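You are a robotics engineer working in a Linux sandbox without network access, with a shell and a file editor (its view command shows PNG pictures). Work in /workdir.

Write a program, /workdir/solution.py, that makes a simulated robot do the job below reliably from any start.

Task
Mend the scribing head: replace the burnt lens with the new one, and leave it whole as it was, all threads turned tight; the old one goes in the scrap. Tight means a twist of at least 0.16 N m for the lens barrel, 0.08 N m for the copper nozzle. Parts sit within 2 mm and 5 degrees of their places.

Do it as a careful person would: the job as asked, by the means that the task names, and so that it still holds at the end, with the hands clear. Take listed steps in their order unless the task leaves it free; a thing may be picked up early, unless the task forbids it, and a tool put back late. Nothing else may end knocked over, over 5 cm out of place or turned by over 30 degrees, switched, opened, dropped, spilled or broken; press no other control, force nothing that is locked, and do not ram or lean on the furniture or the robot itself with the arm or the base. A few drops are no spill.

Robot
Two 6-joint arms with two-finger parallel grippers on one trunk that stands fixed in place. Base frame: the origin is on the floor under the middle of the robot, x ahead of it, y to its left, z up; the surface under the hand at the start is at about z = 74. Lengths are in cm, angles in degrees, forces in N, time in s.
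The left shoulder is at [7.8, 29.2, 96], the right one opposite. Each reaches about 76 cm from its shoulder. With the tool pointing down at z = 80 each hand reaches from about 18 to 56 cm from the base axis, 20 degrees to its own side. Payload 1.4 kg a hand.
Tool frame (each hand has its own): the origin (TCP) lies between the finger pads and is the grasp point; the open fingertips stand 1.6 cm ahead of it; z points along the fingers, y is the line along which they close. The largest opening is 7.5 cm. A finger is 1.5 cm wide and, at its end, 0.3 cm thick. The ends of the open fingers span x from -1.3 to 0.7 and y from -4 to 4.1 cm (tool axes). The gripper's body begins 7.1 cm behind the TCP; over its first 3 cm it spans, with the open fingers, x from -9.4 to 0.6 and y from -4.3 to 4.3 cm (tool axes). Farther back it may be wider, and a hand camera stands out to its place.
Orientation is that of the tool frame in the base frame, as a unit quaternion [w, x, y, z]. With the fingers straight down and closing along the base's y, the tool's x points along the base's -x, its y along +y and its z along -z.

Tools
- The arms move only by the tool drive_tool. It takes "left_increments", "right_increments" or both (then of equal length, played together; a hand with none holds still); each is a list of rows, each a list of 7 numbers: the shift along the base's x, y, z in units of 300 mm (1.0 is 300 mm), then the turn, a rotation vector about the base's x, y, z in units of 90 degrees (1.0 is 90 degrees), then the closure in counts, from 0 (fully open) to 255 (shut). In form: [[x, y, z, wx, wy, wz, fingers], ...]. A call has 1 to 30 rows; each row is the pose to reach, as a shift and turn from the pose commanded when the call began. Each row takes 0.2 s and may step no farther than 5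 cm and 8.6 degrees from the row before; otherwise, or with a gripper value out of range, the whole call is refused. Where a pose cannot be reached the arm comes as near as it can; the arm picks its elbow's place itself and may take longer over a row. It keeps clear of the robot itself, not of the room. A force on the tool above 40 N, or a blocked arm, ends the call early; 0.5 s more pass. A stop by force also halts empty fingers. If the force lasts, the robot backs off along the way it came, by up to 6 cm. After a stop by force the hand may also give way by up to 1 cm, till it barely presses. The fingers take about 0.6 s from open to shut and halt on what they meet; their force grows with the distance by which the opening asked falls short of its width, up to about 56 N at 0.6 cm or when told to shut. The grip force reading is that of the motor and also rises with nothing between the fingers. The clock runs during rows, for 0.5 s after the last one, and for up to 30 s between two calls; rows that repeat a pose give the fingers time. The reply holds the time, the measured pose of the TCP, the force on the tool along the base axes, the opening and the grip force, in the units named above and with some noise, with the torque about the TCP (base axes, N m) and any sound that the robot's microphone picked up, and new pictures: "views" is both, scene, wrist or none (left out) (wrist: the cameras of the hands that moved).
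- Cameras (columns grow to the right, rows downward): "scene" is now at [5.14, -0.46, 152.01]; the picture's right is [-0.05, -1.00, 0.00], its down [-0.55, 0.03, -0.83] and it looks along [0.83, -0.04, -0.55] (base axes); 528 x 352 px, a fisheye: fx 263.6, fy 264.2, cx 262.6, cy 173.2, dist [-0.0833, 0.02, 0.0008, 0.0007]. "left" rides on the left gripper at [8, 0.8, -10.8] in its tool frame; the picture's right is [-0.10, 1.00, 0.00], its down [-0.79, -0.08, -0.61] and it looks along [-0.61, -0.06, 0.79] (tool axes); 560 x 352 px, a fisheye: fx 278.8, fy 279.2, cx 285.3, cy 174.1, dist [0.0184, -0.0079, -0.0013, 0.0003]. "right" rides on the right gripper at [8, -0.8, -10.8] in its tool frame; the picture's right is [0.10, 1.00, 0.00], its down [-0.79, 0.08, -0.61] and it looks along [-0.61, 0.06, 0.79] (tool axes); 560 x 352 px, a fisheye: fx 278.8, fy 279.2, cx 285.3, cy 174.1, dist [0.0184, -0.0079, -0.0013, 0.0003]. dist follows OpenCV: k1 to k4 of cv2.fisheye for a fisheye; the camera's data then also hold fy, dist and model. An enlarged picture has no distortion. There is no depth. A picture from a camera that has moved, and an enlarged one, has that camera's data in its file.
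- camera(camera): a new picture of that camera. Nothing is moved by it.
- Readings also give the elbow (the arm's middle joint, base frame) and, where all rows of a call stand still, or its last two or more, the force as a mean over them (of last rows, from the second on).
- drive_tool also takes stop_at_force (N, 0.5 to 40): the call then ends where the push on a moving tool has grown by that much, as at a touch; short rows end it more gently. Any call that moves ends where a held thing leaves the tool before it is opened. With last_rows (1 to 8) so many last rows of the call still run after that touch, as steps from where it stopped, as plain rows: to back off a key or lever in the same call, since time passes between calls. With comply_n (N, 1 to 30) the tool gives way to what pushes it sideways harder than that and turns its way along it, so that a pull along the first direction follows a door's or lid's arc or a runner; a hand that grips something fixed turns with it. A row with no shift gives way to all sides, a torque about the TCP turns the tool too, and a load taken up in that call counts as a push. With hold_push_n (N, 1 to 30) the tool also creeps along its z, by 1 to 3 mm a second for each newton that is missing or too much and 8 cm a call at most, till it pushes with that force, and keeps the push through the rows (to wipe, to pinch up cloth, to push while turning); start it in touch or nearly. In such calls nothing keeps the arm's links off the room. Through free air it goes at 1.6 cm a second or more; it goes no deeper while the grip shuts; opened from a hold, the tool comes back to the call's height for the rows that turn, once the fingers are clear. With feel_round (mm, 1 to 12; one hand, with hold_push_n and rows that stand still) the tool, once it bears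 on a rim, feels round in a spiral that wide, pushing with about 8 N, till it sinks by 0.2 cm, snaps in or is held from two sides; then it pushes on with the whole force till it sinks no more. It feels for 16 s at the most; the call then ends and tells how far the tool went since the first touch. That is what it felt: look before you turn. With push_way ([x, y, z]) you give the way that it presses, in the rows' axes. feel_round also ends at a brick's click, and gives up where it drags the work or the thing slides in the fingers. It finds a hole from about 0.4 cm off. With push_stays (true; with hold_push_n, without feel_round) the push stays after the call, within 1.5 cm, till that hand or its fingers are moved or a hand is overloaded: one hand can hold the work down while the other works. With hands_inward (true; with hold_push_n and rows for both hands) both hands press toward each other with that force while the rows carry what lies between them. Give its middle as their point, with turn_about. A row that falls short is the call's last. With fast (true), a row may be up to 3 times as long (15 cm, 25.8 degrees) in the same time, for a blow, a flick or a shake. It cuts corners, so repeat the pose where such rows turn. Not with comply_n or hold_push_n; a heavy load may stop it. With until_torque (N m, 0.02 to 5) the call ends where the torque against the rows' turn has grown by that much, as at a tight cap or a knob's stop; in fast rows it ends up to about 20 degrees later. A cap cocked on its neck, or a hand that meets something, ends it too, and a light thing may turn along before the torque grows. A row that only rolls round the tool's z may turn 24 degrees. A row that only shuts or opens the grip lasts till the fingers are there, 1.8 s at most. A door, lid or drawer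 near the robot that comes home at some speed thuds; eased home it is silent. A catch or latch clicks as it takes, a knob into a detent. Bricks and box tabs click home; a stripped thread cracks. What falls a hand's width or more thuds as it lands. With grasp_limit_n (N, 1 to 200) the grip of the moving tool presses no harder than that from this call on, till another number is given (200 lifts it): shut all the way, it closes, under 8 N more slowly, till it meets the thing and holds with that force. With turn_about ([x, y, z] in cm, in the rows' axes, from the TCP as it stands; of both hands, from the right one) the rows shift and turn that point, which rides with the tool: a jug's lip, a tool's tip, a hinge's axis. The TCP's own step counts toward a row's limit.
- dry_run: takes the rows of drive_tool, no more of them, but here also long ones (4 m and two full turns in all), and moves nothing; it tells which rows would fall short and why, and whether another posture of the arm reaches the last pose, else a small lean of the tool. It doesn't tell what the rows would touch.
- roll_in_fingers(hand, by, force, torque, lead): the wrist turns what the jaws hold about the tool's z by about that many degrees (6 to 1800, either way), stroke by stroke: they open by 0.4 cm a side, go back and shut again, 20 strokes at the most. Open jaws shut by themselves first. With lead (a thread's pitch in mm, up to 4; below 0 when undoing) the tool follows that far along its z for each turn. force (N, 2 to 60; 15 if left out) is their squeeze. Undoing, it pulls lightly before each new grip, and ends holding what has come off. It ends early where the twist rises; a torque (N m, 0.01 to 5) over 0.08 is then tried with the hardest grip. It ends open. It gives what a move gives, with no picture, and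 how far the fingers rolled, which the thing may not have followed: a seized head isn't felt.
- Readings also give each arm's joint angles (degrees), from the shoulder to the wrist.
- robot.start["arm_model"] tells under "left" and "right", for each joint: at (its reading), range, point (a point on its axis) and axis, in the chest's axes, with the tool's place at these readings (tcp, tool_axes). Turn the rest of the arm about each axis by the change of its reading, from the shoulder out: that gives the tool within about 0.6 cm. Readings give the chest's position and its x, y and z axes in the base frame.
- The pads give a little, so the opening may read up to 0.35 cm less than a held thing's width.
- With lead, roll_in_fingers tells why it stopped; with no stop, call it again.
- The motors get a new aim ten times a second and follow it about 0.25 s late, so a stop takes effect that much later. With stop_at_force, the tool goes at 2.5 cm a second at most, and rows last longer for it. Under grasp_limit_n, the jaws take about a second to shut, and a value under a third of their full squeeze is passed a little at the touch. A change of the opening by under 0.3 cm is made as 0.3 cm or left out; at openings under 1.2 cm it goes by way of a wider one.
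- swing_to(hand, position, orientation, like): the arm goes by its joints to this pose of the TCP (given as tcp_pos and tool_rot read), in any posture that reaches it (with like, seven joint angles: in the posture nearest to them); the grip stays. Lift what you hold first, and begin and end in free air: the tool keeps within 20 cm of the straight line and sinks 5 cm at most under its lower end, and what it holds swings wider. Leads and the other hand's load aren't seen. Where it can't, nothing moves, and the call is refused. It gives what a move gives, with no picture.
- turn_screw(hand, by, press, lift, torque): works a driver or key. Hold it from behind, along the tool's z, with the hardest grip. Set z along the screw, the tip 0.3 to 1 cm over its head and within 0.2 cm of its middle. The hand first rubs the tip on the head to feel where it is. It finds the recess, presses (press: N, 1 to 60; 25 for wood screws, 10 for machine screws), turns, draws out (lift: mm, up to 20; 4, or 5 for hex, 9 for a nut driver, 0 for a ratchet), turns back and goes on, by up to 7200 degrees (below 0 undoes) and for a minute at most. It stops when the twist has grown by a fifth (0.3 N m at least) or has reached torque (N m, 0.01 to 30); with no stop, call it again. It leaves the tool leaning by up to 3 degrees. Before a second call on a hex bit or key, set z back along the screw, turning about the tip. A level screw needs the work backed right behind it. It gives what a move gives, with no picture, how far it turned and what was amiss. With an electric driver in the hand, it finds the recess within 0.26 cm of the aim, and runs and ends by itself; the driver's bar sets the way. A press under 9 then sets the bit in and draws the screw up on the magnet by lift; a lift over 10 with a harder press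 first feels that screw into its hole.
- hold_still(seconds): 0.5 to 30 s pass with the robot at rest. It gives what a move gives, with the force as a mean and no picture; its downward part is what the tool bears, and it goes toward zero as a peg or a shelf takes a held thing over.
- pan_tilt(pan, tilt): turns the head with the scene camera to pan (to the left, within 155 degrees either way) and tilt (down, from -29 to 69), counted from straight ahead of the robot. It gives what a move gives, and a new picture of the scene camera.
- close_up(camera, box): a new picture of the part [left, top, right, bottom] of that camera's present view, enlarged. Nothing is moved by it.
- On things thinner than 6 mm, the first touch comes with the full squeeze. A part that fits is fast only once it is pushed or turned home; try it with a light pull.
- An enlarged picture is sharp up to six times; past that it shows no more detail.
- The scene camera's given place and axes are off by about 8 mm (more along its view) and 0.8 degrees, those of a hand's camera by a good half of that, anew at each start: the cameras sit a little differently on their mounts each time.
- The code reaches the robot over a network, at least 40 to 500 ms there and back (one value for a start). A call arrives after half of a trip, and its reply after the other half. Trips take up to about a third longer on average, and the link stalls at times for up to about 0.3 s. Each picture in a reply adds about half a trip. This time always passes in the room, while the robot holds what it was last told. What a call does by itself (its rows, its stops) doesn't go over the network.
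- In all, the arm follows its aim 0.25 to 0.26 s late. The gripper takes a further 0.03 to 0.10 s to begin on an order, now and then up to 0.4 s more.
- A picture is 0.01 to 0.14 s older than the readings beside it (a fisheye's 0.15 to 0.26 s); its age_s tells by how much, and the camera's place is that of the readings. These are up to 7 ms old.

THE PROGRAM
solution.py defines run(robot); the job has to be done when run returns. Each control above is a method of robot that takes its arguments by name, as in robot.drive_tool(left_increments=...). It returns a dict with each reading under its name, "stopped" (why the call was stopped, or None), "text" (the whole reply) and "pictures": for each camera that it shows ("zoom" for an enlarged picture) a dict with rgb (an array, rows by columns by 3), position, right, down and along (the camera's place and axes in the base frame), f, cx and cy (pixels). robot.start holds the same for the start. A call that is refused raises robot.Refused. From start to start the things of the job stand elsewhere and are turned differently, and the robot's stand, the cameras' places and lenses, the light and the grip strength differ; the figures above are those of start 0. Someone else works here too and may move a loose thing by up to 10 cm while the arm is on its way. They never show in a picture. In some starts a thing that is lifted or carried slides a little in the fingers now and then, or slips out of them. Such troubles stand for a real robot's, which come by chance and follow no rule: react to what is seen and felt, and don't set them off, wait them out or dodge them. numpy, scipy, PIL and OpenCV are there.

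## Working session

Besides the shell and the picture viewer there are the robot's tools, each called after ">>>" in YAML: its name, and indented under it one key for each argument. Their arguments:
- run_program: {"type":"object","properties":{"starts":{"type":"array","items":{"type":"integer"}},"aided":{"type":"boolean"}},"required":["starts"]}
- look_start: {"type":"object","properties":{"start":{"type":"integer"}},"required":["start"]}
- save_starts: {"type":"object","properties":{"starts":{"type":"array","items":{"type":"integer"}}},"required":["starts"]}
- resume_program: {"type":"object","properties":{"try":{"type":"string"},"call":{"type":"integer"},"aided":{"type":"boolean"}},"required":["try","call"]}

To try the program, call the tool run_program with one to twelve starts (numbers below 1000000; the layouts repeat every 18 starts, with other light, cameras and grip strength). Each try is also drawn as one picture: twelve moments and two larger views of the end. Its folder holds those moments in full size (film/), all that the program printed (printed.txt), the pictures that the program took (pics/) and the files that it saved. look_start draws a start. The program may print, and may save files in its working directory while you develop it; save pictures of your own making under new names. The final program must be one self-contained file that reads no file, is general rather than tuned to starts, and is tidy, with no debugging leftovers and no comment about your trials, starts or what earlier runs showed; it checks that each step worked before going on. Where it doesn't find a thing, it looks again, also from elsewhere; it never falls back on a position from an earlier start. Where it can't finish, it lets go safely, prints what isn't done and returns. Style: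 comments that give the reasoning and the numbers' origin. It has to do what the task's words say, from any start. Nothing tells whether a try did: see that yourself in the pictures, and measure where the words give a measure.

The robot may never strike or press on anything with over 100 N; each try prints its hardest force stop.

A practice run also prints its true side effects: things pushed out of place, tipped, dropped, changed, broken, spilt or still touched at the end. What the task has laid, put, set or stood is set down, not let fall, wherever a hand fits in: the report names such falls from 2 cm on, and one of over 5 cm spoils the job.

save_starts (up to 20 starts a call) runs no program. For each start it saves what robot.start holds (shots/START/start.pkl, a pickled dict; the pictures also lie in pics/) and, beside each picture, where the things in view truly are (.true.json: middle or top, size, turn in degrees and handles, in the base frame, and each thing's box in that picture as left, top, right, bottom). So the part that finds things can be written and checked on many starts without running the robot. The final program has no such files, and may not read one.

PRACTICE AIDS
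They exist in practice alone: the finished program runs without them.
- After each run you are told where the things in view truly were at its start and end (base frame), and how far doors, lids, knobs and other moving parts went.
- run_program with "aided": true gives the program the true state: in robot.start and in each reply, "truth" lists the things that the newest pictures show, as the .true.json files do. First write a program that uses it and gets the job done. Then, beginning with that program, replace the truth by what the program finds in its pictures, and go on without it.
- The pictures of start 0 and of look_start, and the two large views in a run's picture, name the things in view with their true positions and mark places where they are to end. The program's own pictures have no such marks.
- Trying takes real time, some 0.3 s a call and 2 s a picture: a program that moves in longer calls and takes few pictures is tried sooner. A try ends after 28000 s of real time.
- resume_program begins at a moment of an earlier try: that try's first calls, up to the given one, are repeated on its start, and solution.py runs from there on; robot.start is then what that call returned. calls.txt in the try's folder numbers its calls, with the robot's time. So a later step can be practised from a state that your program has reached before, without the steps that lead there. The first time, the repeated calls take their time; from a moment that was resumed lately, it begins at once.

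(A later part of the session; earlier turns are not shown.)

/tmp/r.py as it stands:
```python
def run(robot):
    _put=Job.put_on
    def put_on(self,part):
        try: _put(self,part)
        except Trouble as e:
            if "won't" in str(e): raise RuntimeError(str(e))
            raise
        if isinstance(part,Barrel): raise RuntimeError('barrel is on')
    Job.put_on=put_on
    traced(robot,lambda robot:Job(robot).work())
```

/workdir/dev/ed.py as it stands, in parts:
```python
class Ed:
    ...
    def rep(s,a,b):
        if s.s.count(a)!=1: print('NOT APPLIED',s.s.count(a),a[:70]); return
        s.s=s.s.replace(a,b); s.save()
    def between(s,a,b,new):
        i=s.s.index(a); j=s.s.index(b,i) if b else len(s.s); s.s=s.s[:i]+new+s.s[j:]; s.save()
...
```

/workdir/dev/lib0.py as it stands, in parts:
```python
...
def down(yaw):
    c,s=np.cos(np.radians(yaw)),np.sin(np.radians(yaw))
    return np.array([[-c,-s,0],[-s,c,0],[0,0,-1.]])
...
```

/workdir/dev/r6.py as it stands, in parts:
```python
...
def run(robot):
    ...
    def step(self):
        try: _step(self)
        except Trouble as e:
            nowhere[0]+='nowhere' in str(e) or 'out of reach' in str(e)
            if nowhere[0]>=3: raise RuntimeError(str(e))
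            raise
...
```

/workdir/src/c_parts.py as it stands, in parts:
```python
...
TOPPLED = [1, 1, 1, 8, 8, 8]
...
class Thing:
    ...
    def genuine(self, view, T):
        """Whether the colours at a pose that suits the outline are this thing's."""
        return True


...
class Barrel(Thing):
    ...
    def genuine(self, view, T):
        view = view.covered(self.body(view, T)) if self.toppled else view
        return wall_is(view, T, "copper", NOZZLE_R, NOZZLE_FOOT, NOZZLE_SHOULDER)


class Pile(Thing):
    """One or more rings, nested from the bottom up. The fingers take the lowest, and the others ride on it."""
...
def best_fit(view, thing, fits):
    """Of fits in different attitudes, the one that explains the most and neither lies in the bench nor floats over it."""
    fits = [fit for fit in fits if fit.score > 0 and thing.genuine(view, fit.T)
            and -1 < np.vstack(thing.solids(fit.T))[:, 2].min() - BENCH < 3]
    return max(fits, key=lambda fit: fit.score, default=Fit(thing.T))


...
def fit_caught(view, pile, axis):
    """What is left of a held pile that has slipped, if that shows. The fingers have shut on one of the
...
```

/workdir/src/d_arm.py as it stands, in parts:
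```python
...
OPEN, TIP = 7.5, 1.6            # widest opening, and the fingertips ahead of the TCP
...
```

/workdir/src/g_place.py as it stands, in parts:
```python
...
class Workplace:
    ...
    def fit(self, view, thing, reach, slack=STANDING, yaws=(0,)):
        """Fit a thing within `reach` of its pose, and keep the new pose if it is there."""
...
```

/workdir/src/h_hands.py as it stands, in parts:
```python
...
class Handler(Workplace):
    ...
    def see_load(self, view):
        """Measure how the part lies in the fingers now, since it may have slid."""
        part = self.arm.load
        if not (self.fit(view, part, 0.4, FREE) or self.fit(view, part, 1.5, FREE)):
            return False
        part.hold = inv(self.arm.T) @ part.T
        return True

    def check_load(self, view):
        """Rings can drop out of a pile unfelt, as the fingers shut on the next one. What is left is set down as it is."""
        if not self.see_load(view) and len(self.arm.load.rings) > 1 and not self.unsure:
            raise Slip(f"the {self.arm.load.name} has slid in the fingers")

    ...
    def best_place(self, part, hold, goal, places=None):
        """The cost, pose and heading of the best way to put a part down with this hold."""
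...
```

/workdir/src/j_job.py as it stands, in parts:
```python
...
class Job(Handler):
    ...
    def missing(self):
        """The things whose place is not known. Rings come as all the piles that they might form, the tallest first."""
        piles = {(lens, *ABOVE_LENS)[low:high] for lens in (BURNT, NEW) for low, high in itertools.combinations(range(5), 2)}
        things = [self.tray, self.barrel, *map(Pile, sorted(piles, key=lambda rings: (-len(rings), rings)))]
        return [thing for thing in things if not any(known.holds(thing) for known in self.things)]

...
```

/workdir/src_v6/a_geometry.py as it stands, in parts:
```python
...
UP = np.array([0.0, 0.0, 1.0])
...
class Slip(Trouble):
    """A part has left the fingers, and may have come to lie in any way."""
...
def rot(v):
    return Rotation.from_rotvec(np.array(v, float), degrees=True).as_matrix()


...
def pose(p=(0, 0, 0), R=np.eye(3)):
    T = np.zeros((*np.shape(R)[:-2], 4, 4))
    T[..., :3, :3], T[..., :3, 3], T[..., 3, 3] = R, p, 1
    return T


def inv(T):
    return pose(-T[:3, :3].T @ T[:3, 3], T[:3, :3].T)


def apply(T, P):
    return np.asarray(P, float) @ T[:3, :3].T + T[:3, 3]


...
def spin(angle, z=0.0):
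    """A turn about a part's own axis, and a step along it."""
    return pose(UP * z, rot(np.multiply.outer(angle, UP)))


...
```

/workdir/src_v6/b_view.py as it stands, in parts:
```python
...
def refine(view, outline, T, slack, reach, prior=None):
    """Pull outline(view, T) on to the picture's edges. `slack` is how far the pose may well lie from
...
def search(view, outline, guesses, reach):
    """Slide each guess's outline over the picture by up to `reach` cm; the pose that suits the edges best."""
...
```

View /workdir/pics/m.png

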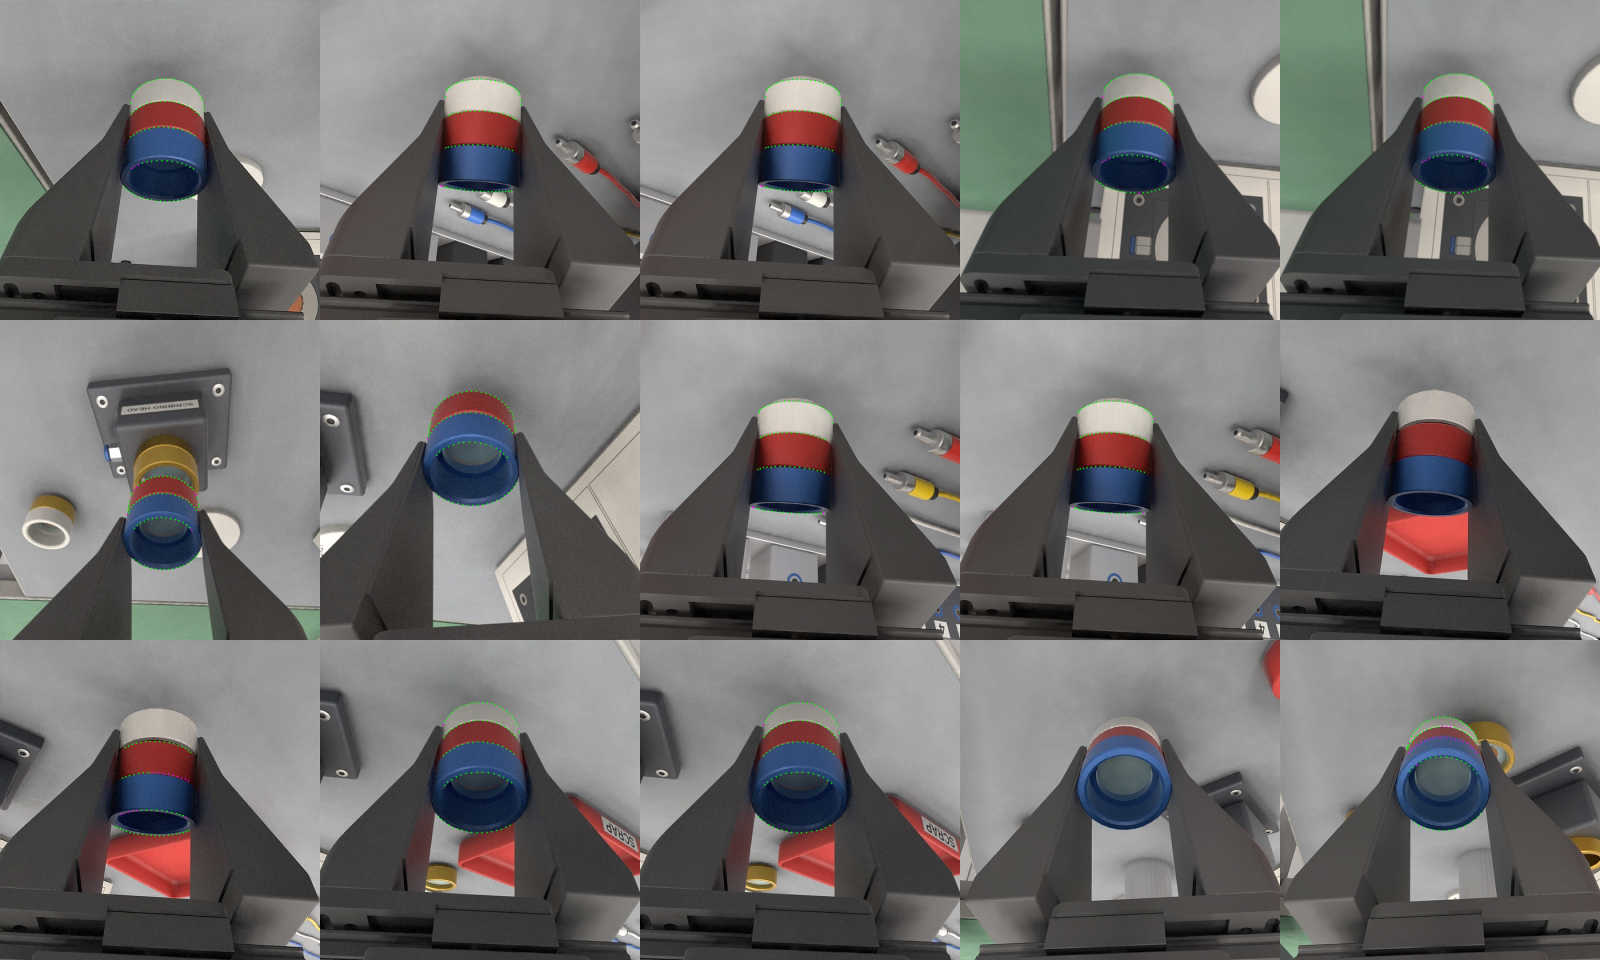

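```bash
cd /workdir; python3 - <<'EOF'
import sys
sys.path.insert(0,'/workdir/dev')
from ed import Ed
e=Ed('c_parts.py')
e.between('def fit_caught',None,'''def fit_caught(view, pile, axis):
    """What is left of a held pile that has slipped, if that shows. The fingers have shut on one of the
    upper rings, and it may hang tilted about the `axis` along which they close."""
    pads = apply(pile.T, UP * pile.grip_height)
    guesses = [pose(pads, rot(tilt * axis)) @ pose(-pads) @ pile.T for tilt in range(-36, 37, 12)]
    for lost in range(len(pile.rings)):
        rest = Pile(pile.rings[lost:])
        fits = [refine(view, rest.visible, search(view, rest.visible, [T @ spin(0, -drop)], 1.2), TOPPLED, 0.4)
                for T in guesses for drop in (0, 1)]
        # Such rings gape, so their colours say more than their edges.
        fits = [fit for fit in fits if fit.share > 0.55 and rest.genuine(view, fit.T)]
        if fits:
            rest.T = max(fits, key=lambda fit: fit.score).T
            return rest
    return None

''')
e=Ed('h_hands.py')
e.between('    def check_load','    # -- planning','''    def check_load(self, view):
        """Rings can drop out of a pile unfelt, as the fingers shut on the next one. What is left has to be set down."""
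        arm, part = self.arm, self.arm.load
        if self.see_load(view) or len(part.rings) < 2:
            return
        rest = fit_caught(view, part, arm.T[:3, 1])
        if rest:
            arm.load, rest.hold = rest, inv(arm.T) @ rest.T
        if rest or not self.unsure:
            raise Slip(f"the {part.name} has slid in the fingers")

''')
EOF
OMP_NUM_THREADS=1 python3 dev/caught.py 2>&1 | sed 's/np.float64//g' | cut -c1-150
```

```text
042_start156 88 4 -> (3, 1, 0.94, [(76.1), (77.5), (78.9)]) 3.3s [('space', 76.1), ('cover', 77.5), ('gas r', 78.9), ('burnt', 74.9)]
046_start187 122 3 -> (2, 10, 0.95, [(83.1), (84.4)]) 2.6s [('space', 76.3), ('cover', 83.0), ('gas r', 84.4), ('burnt', 74.9)]
046_start187 124 3 -> (2, 11, 0.96, [(76.9), (78.3)]) 1.9s [('cover', 76.9), ('gas r', 78.3)]
046_start188 87 4 -> (3, 0, 0.97, [(77.0), (78.4), (79.8)]) 2.0s [('space', 77.0), ('cover', 78.4), ('gas r', 79.8)]
046_start188 89 4 -> (3, 1, 0.97, [(76.8), (78.2), (79.6)]) 2.9s [('space', 76.8), ('cover', 78.2), ('gas r', 79.6)]
046_start189 88 4 -> (3, 20, 0.98, [(77.2), (78.5), (79.9)]) 2.3s [('space', 76.8), ('cover', 78.1), ('gas r', 79.4)]
046_start189 90 4 -> (3, 20, 0.98, [(77.2), (78.5), (79.9)]) 2.5s [('space', 76.8), ('cover', 78.1), ('gas r', 79.4)]
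046_start190 103 4 -> (3, 0, 0.93, [(76.9), (78.3), (79.7)]) 2.5s [('space', 77.0), ('cover', 78.4), ('gas r', 79.8)]
046_start190 105 4 -> (3, 0, 0.91, [(76.9), (78.3), (79.7)]) 2.6s [('space', 77.0), ('cover', 78.4), ('gas r', 79.8)]
047_start187 131 3 -> (2, 6, 0.93, [(82.4), (83.8)]) 2.1s [('space', 76.3), ('cover', 82.2), ('gas r', 83.6), ('burnt', 74.9)]
047_start187 133 3 -> (2, 6, 0.99, [(76.2), (77.6)]) 2.1s [('cover', 76.2), ('gas r', 77.6)]
047_start189 92 4 -> (3, 20, 0.96, [(77.2), (78.5), (79.9)]) 3.2s [('space', 76.7), ('cover', 78.1), ('gas r', 79.3)]
047_start189 94 4 -> (3, 20, 0.98, [(77.2), (78.5), (79.9)]) 3.2s [('space', 76.7), ('cover', 78.1), ('gas r', 79.3)]
047_start191 93 4 -> (3, 14, 0.61, [(77.3), (78.6), (80.0)]) 2.9s [('space', 76.8), ('cover', 78.3), ('gas r', 79.7)]
047_start191 95 4 -> (3, 14, 0.56, [(77.3), (78.7), (80.0)]) 3.2s [('space', 76.8), ('cover', 78.3), ('gas r', 79.7)]
047_start192 86 4 -> (3, 12, 0.99, [(76.9), (78.3), (79.7)]) 2.7s [('space', 76.8), ('cover', 78.1), ('gas r', 79.5)]
047_start192 88 4 -> (3, 12, 0.99, [(76.9), (78.3), (79.7)]) 2.7s [('space', 76.8), ('cover', 78.1), ('gas r', 79.5)]
052_start211 85 4 -> (3, 25, 0.73, [(76.9), (78.2), (79.5)]) 3.1s [('space', 76.9), ('cover', 78.2), ('gas r', 79.4)]
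052_start211 87 4 -> (3, 25, 0.76, [(76.9), (78.2), (79.5)]) 3.5s [('space', 76.8), ('cover', 78.1), ('gas r', 79.3), ('burnt', 74.9)]
```

```bash
cd /workdir; python3 - <<'EOF'
import sys
sys.path.insert(0,'/workdir/dev')
from ed import Ed
e=Ed('c_parts.py')
e.rep("fit.share > 0.55 and rest.genuine","fit.share > 0.45 and rest.genuine")
e=Ed('h_hands.py')
e.between('    def check_load','    # -- planning','''    def check_load(self, view):
        """Rings can drop out of a pile unfelt, as the fingers shut on the next one. What is left has to be
        set down: upright if the hand can lean that far, else as it hangs."""
        arm, part = self.arm, self.arm.load
        name, count = part.name, len(part.rings)
        if self.see_load(view) or count < 2:
            return
        rest = fit_caught(view, part, arm.T[:3, 1])
        if rest and np.isfinite(self.best_place(rest, inv(arm.T) @ rest.T, arm)[0]):
            part.rings, part.hold = rest.rings, inv(arm.T) @ rest.T
        if len(part.rings) < count or not self.unsure:
            raise Slip(f"the {name} has slid in the fingers")

''')
s=open('/workdir/dev/r6.py').read()
s=s.replace("        try: _step(self)\n","        if 'done' in state and self.fallen and not (self.unsure or self.missing() or self.arm.load): raise RuntimeError('recovered')\n        try: _step(self)\n")
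open('/workdir/dev/r8.py','w').write(s)
EOF
OMP_NUM_THREADS=1 python3 dev/caught.py 2>&1 | sed 's/np.float64//g' | cut -c1-42 | tr '\n' '|'; (echo "SEED=1; SIZES=[4,4,4,3]; TILTS=[25,25,-22]"; cat dev/r8.py) > /tmp/r.py; dev/mk.sh dev/trace.py /tmp/r.py
```

```text
042_start156 88 4 -> (3, 1, 0.94, [(76.1),|046_start187 122 3 -> (2, 10, 0.95, [(83.1|046_start187 124 3 -> (2, 11, 0.96, [(76.9|046_start188 87 4 -> (3, 0, 0.97, [(77.0),|046_start188 89 4 -> (3, 1, 0.97, [(76.8),|046_start189 88 4 -> (3, 20, 0.98, [(77.2)|046_start189 90 4 -> (3, 20, 0.98, [(77.2)|046_start190 103 4 -> (3, 0, 0.93, [(76.9)|046_start190 105 4 -> (3, 0, 0.91, [(76.9)|047_start187 131 3 -> (2, 6, 0.93, [(82.4)|047_start187 133 3 -> (2, 6, 0.99, [(76.2)|047_start189 92 4 -> (3, 20, 0.96, [(77.2)|047_start189 94 4 -> (3, 20, 0.98, [(77.2)|047_start191 93 4 -> (3, 14, 0.61, [(77.3)|047_start191 95 4 -> (3, 14, 0.56, [(77.3)|047_start192 86 4 -> (3, 12, 0.99, [(76.9)|047_start192 88 4 -> (3, 12, 0.99, [(76.9)|052_start211 85 4 -> (3, 25, 0.73, [(76.9)|052_start211 87 4 -> (3, 25, 0.76, [(76.9)|
```

>>> run_program:
  starts: [193,194,195,196]
  aided: true

```text
start 193: the program ran to its end; ended at 178 s after 99 calls; force stops 0; side effects: none; picture: runs/053_start193/film.png
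truly, at the start (base frame, cm): scribing head middle [38.0, 7.0, 76.6], turned -39.0 degrees; lens middle [24.9, 1.4, 74.9], turned -162.0 degrees; lens barrel middle [38.0, 7.0, 82.7], turned -39.0 degrees; copper nozzle middle [38.0, 7.0, 87.5], turned -39.0 degrees; scrap top [39.4, 24.2, 74.4], turned 85.0 degrees; scrap tray middle [39.4, 24.2, 75.1], turned -95.0 degrees; lens coaster middle [38.5, -16.0, 74.3], turned -90.0 degrees; leaflet middle [56.2, -0.8, 88.3], turned -92.0 degrees; red hose plug middle [30.3, 46.8, 74.7], turned -180.0 degrees; white hose plug middle [38.7, 46.8, 74.7], turned -180.0 degrees; yellow hose plug middle [34.5, 48.3, 74.7], turned -180.0 degrees; green hose plug middle [26.1, 48.3, 74.7], turned -180.0 degrees; blue hose plug middle [42.9, 48.3, 74.7], turned -180.0 degrees
truly, at the end (base frame, cm): scribing head middle [38.0, 7.0, 76.6], turned -38.0 degrees; lens middle [24.9, 1.4, 74.9], turned -162.0 degrees; spacer ring middle [28.2, 15.0, 74.9], turned -89.0 degrees; cover window middle [28.2, 15.0, 76.3], turned -89.0 degrees; gas ring middle [28.2, 14.9, 77.7], turned -88.0 degrees; lens barrel middle [36.0, -4.6, 78.4], turned 26.0 degrees; copper nozzle middle [36.0, -4.6, 83.2], turned 26.0 degrees; burnt lens middle [38.0, 7.0, 79.7], turned -38.0 degrees; scrap top [39.4, 24.2, 74.4], turned 85.0 degrees; scrap tray middle [39.4, 24.2, 75.1], turned -95.0 degrees; leaflet middle [56.2, -0.8, 88.3], turned -92.0 degrees; lens coaster middle [38.5, -16.0, 74.3], turned -90.0 degrees; red hose plug middle [30.3, 46.8, 74.7], turned -180.0 degrees; white hose plug middle [38.7, 46.8, 74.7], turned -180.0 degrees; yellow hose plug middle [34.5, 48.3, 74.7], turned -180.0 degrees; green hose plug middle [26.1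, 48.3, 74.7], turned -180.0 degrees
CAUGHT 85 4 tilt -22
Trouble: the burnt lens with what is on it has slid in the fingers.
FAILED RuntimeError: recovered

start 194: the program ran to its end; ended at 181 s after 97 calls; force stops 0; side effects: none; picture: runs/053_start194/film.png
truly, at the start (base frame, cm): scribing head middle [36.8, -19.8, 76.6], turned -87.0 degrees; lens middle [48.7, -11.0, 74.9], turned 36.0 degrees; lens barrel middle [36.8, -19.8, 82.7], turned -87.0 degrees; copper nozzle middle [36.8, -19.8, 87.5], turned -87.0 degrees; scrap top [38.4, 7.7, 74.4], turned 87.0 degrees; green hose plug middle [31.1, 33.3, 74.7], turned -180.0 degrees; red hose plug middle [35.3, 31.8, 74.7], turned -180.0 degrees; yellow hose plug middle [39.5, 33.3, 74.7], turned -180.0 degrees; lens coaster middle [43.5, -31.0, 74.3], turned -90.0 degrees; white hose plug middle [43.7, 31.8, 74.7], turned -180.0 degrees; blue hose plug middle [47.9, 33.3, 74.7], turned -180.0 degrees; scrap tray middle [38.4, 7.7, 75.1], turned -93.0 degrees; leaflet middle [61.1, -15.1, 88.3], turned -89.0 degrees
truly, at the end (base frame, cm): scribing head middle [36.9, -19.8, 76.6], turned -86.0 degrees; lens middle [48.7, -11.0, 74.9], turned 36.0 degrees; spacer ring middle [33.0, -35.4, 74.9], turned -166.0 degrees; cover window middle [33.0, -35.4, 76.3], turned -166.0 degrees; gas ring middle [33.0, -35.5, 77.7], turned -166.0 degrees; lens barrel middle [30.9, -8.1, 78.4], turned 10.0 degrees; copper nozzle middle [30.9, -8.1, 83.2], turned 10.0 degrees; burnt lens middle [36.9, -19.8, 79.7], turned -86.0 degrees; scrap top [38.4, 7.7, 74.4], turned 87.0 degrees; lens coaster middle [43.5, -31.0, 74.3], turned -90.0 degrees; green hose plug middle [31.1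, 33.3, 74.7], turned -180.0 degrees; red hose plug middle [35.3, 31.8, 74.7], turned -180.0 degrees; yellow hose plug middle [39.5, 33.3, 74.7], turned -180.0 degrees; white hose plug middle [43.7, 31.8, 74.7], turned -180.0 degrees; leaflet middle [61.1, -15.1, 88.3], turned -89.0 degrees; blue hose plug middle [47.9, 33.3, 74.7], turned -180.0 degrees
CAUGHT 83 4 tilt -22
Trouble: the burnt lens with what is on it has slid in the fingers.
FAILED RuntimeError: recovered

start 195: the program ran to its end; ended at 183 s after 97 calls; force stops 0; side effects: none; picture: runs/053_start195/film.png
truly, at the start (base frame, cm): scribing head middle [43.0, -10.2, 76.6], turned -94.0 degrees; lens middle [51.0, -4.2, 74.9], turned 161.0 degrees; lens barrel middle [43.0, -10.2, 82.7], turned -94.0 degrees; copper nozzle middle [43.0, -10.2, 87.5], turned -94.0 degrees; scrap top [49.7, 13.8, 74.4], turned 91.0 degrees; scrap tray middle [49.7, 13.8, 75.1], turned -89.0 degrees; lens coaster middle [53.5, -26.0, 74.3], turned -90.0 degrees; green hose plug middle [41.1, 38.3, 74.7], turned -180.0 degrees; red hose plug middle [45.3, 36.8, 74.7], turned -180.0 degrees
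truly, at the end (base frame, cm): scribing head middle [43.1, -10.2, 76.6], turned -94.0 degrees; lens middle [51.0, -4.2, 74.9], turned 161.0 degrees; spacer ring middle [43.5, -32.1, 74.9], turned -150.0 degrees; cover window middle [43.5, -32.1, 76.3], turned -150.0 degrees; gas ring middle [43.4, -32.1, 77.7], turned -150.0 degrees; lens barrel middle [43.0, -24.1, 78.4], turned -34.0 degrees; copper nozzle middle [43.0, -24.1, 83.2], turned -34.0 degrees; burnt lens middle [43.1, -10.2, 79.7], turned -94.0 degrees; scrap top [49.7, 13.8, 74.4], turned 91.0 degrees; lens coaster middle [53.5, -26.0, 74.3], turned -90.0 degrees; green hose plug middle [41.1, 38.3, 74.7], turned -180.0 degrees; red hose plug middle [45.3, 36.8, 74.7], turned -180.0 degrees; yellow hose plug middle [49.5, 38.3, 74.7], turned -180.0 degrees; scrap tray middle [49.7, 13.8, 75.1], turned -89.0 degrees; leaflet middle [72.0, -9.0, 88.3], turned -90.0 degrees; white hose plug middle [53.7, 36.8, 74.7], turned -180.0 degrees
CAUGHT 82 4 tilt 25
Trouble: the burnt lens with what is on it has slid in the fingers.
FAILED RuntimeError: recovered

start 196: the program ran to its end; ended at 199 s after 100 calls; force stops 0; side effects: none; picture: runs/053_start196/film.png
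truly, at the start (base frame, cm): scribing head middle [31.0, -11.5, 76.6], turned -19.0 degrees; lens middle [30.7, -22.6, 74.9], turned -145.0 degrees; lens barrel middle [31.0, -11.5, 82.7], turned -19.0 degrees; copper nozzle middle [31.0, -11.5, 87.5], turned -19.0 degrees; scrap top [32.3, 6.4, 74.4], turned -143.0 degrees; scrap tray middle [32.3, 6.4, 75.1], turned 37.0 degrees; lens coaster middle [38.5, -21.0, 74.3], turned -90.0 degrees; leaflet middle [55.0, 0.6, 88.3], turned -89.0 degrees
truly, at the end (base frame, cm): scribing head middle [31.0, -11.5, 76.6], turned -18.0 degrees; lens middle [30.7, -22.6, 74.9], turned -145.0 degrees; spacer ring middle [43.0, -29.5, 74.9], turned -141.0 degrees; cover window middle [43.0, -29.5, 76.3], turned -141.0 degrees; gas ring middle [43.0, -29.4, 77.7], turned -141.0 degrees; lens barrel middle [40.9, -3.6, 78.4], turned 21.0 degrees; copper nozzle middle [40.9, -3.6, 83.2], turned 21.0 degrees; burnt lens middle [31.0, -11.5, 79.7], turned -18.0 degrees; scrap top [32.3, 6.4, 74.4], turned -143.0 degrees; lens coaster middle [38.5, -21.0, 74.3], turned -90.0 degrees; red hose plug middle [30.3, 41.8, 74.7], turned -180.0 degrees; green hose plug middle [26.1, 43.3, 74.7], turned -180.0 degrees; yellow hose plug middle [34.5, 43.3, 74.7], turned -180.0 degrees; scrap tray middle [32.3, 6.4, 75.1], turned 37.0 degrees; white hose plug middle [38.7, 41.8, 74.7], turned -180.0 degrees; blue hose plug middle [42.9, 43.3, 74.7], turned -180.0 degrees
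CAUGHT 85 4 tilt 25
Trouble: the burnt lens with what is on it has slid in the fingers.
FAILED RuntimeError: recovered
```

```bash
cd /workdir; cat src/*.py > solution.py; python3 - <<'EOF'
import re,ast
s=open('/workdir/solution.py').read()
# two blank lines before each top-level def, class and banner
for m in re.finditer(r'(\n+)(def |class |# -----)',s):
    before=s[:m.start()].split('\n')[-1]
    if len(m.group(1))!=3 and not before.startswith('#'): print('spacing',len(m.group(1)),s[m.end()-4:m.end()+30].split('\n')[0])
print(max(map(len,s.split('\n'))),len(s.split('\n')))
t=ast.parse(s); names=[n.name for n in ast.walk(t) if isinstance(n,(ast.FunctionDef,ast.ClassDef))]+[x.id for n in t.body if isinstance(n,ast.Assign) for g in n.targets for x in ast.walk(g) if isinstance(x,ast.Name)]
print('unused',[n for n in set(names) if len(re.findall(r'\b'+n+r'\b',s))<2])
EOF
diff solution_v6.py solution.py; cp solution.py solution_v7.py
```

```text
spacing 2 def fit_caught(view, pile, axis):
spacing 2 ----------------------------------
139 2282
unused ['TIP']
876a877,893
> 
> def fit_caught(view, pile, axis):
>     """What is left of a held pile that has slipped, if that shows. The fingers have shut on one of the
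>     upper rings, and it may hang tilted about the `axis` along which they close."""
>     pads = apply(pile.T, UP * pile.grip_height)
>     guesses = [pose(pads, rot(tilt * axis)) @ pose(-pads) @ pile.T for tilt in range(-36, 37, 12)]
>     for lost in range(len(pile.rings)):
>         rest = Pile(pile.rings[lost:])
>         fits = [refine(view, rest.visible, search(view, rest.visible, [T @ spin(0, -drop)], 1.2), TOPPLED, 0.4)
>                 for T in guesses for drop in (0, 1)]
>         # Such rings gape, so their colours say more than their edges.
>         fits = [fit for fit in fits if fit.share > 0.45 and rest.genuine(view, fit.T)]
>         if fits:
>             rest.T = max(fits, key=lambda fit: fit.score).T
>             return rest
>     return None
> 
1053c1070,1071
<         """Move, and make up for what the hand falls short. The servos make up for about half by themselves."""
---
>         """Move, and make up for what the hand falls short, unless it bears on something: in free air the
>         force reads under 8 N. The servos make up for about half by themselves."""
1056c1074
<             if norm(miss[:3]) < tolerance:
---
>             if norm(miss[:3]) < tolerance or (attempt and norm(self.force) > 15):
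1059a1078,1082
>     def trim(self):
>         """Near its own body the robot cuts rows short by up to 0.3 cm without a word, and counts on from there.
>         In free air the hand ends some 0.1 cm to any side of its command, so a lag that lasts is such a miscount."""
>         self.command = nudge(self.command, 0.3 * self.lag)
> 
1361a1385
>         arm.trim()
1447a1472,1474
>             # The collar or the nozzle would pass for a ring that lies on the bench beyond it.
>             if from_hand and any(other.distance(np.linspace(view.eye, mark, 100)).min() < -0.5 for other in others):
>                 continue
1449,1451d1475
<                 # In one attitude or another, a ring would pass for the collar or the nozzle.
<                 if any(other.distance(np.linspace(view.eye, mark, 100)).min() < -0.5 for other in others):
<                     continue
1604a1629
>         self.arm.trim()
1615,1617c1640,1650
<         """Rings can drop out of a pile unfelt, as the fingers shut on the next one. What is left is set down as it is."""
<         if not self.see_load(view) and len(self.arm.load.rings) > 1 and not self.unsure:
<             raise Slip(f"the {self.arm.load.name} has slid in the fingers")
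---
>         """Rings can drop out of a pile unfelt, as the fingers shut on the next one. What is left has to be
>         set down: upright if the hand can lean that far, else as it hangs."""
>         arm, part = self.arm, self.arm.load
>         name, count = part.name, len(part.rings)
>         if self.see_load(view) or count < 2:
>             return
>         rest = fit_caught(view, part, arm.T[:3, 1])
>         if rest and np.isfinite(self.best_place(rest, inv(arm.T) @ rest.T, arm)[0]):
>             part.rings, part.hold = rest.rings, inv(arm.T) @ rest.T
>         if len(part.rings) < count or not self.unsure:
>             raise Slip(f"the {name} has slid in the fingers")
1991a2025
>         self.arm.trim()
```

```bash
cd /workdir; ls src; grep -n "TIP" src/*.py; grep -n -B4 "def fit_caught" src/c_parts.py; tail -n 5 src/c_parts.py | cat -A | tail -n 5; head -n 5 src/d_arm.py; wc -l src/*.py
```

```text
a_geometry.py
b_view.py
c_parts.py
d_arm.py
e_bench.py
f_plan.py
g_place.py
h_hands.py
i_wrench.py
j_job.py
z_run.py
src/c_parts.py:17:NOZZLE_R, NOZZLE_FOOT, NOZZLE_SHOULDER, NOZZLE_TIP = 1.215, 8.22, 9.15, 10.2    # above the barrel's rim
src/c_parts.py:108:    tip = flank_outline(view, T, "copper", CONE_R, [NOZZLE_SHOULDER, NOZZLE_TIP])
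src/c_parts.py:109:    cone = np.vstack([cylinder(T, radius, z, z) for radius, z in zip(CONE_R, (NOZZLE_SHOULDER, NOZZLE_TIP))])
src/c_parts.py:111:    if beyond(view, T, NOZZLE_TIP + 5, 1):
src/c_parts.py:112:        edges.append(placed(T, [arc("dark", 0.075, NOZZLE_TIP, 6)]))
src/c_parts.py:261:        return [(BARREL_R, 0, BARREL_SHOULDER), (NOZZLE_R, BARREL_SHOULDER, NOZZLE_TIP)]
src/d_arm.py:4:OPEN, TIP = 7.5, 1.6            # widest opening, and the fingertips ahead of the TCP
482-            fits.append(refine(view, thing.visible, guess, [2, 2, 2, 20, 20, 20], 0.45))
483-    fits = [fit for fit in fits if len(thing.rings) < 2 or (tilt_of(fit.T) < 30 and fit.share > 0.8)]
484-    return weigh_rivals(view, thing, best_fit(view, thing, fits))
485-
486:def fit_caught(view, pile, axis):
        if fits:$
            rest.T = max(fits, key=lambda fit: fit.score).T$
            return rest$
    return None$
$
# ---------------------------------------------------------------- the arms

JOINTS = [0, 1, 3, 4, 5, 6]     # of the seven angles in the readings, the third never moves
OPEN, TIP = 7.5, 1.6            # widest opening, and the fingertips ahead of the TCP

   156 src/a_geometry.py
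   236 src/b_view.py
   501 src/c_parts.py
   281 src/d_arm.py
    68 src/e_bench.py
   101 src/f_plan.py
   235 src/g_place.py
   384 src/h_hands.py
    90 src/i_wrench.py
   227 src/j_job.py
     2 src/z_run.py
  2281 total
```

```bash
cd /workdir; python3 - <<'E'
p='src/c_parts.py'; s=open(p).read()
s=s.replace("best_fit(view, thing, fits))\n\ndef fit_caught","best_fit(view, thing, fits))\n\n\ndef fit_caught")
s=s.rstrip("\n")+"\n\n\n"
open(p,'w').write(s)
p='src/d_arm.py'; s=open(p).read()
s=s.replace("OPEN, TIP = 7.5, 1.6            # widest opening, and the fingertips ahead of the TCP","OPEN = 7.5                      # widest opening")
open(p,'w').write(s)
E
cat src/*.py > solution.py; cp solution.py solution_v7.py; python3 -c "import solution; print('ok')"; python3 -m pyflakes solution.py 2>&1 | head; grep -nw TIP solution.py; cd dev; timeout 300 python3 mock.py q 0 2>&1 | tail -n 8; cd ..; cmp solution.py solution_v7.py; wc solution.py
```

```text
ok
python3.13: No module named pyflakes
The head is mended.
0 left ok 26s rows 935 calls 134 looks 55 
  2283  14397 114298 solution.py
```

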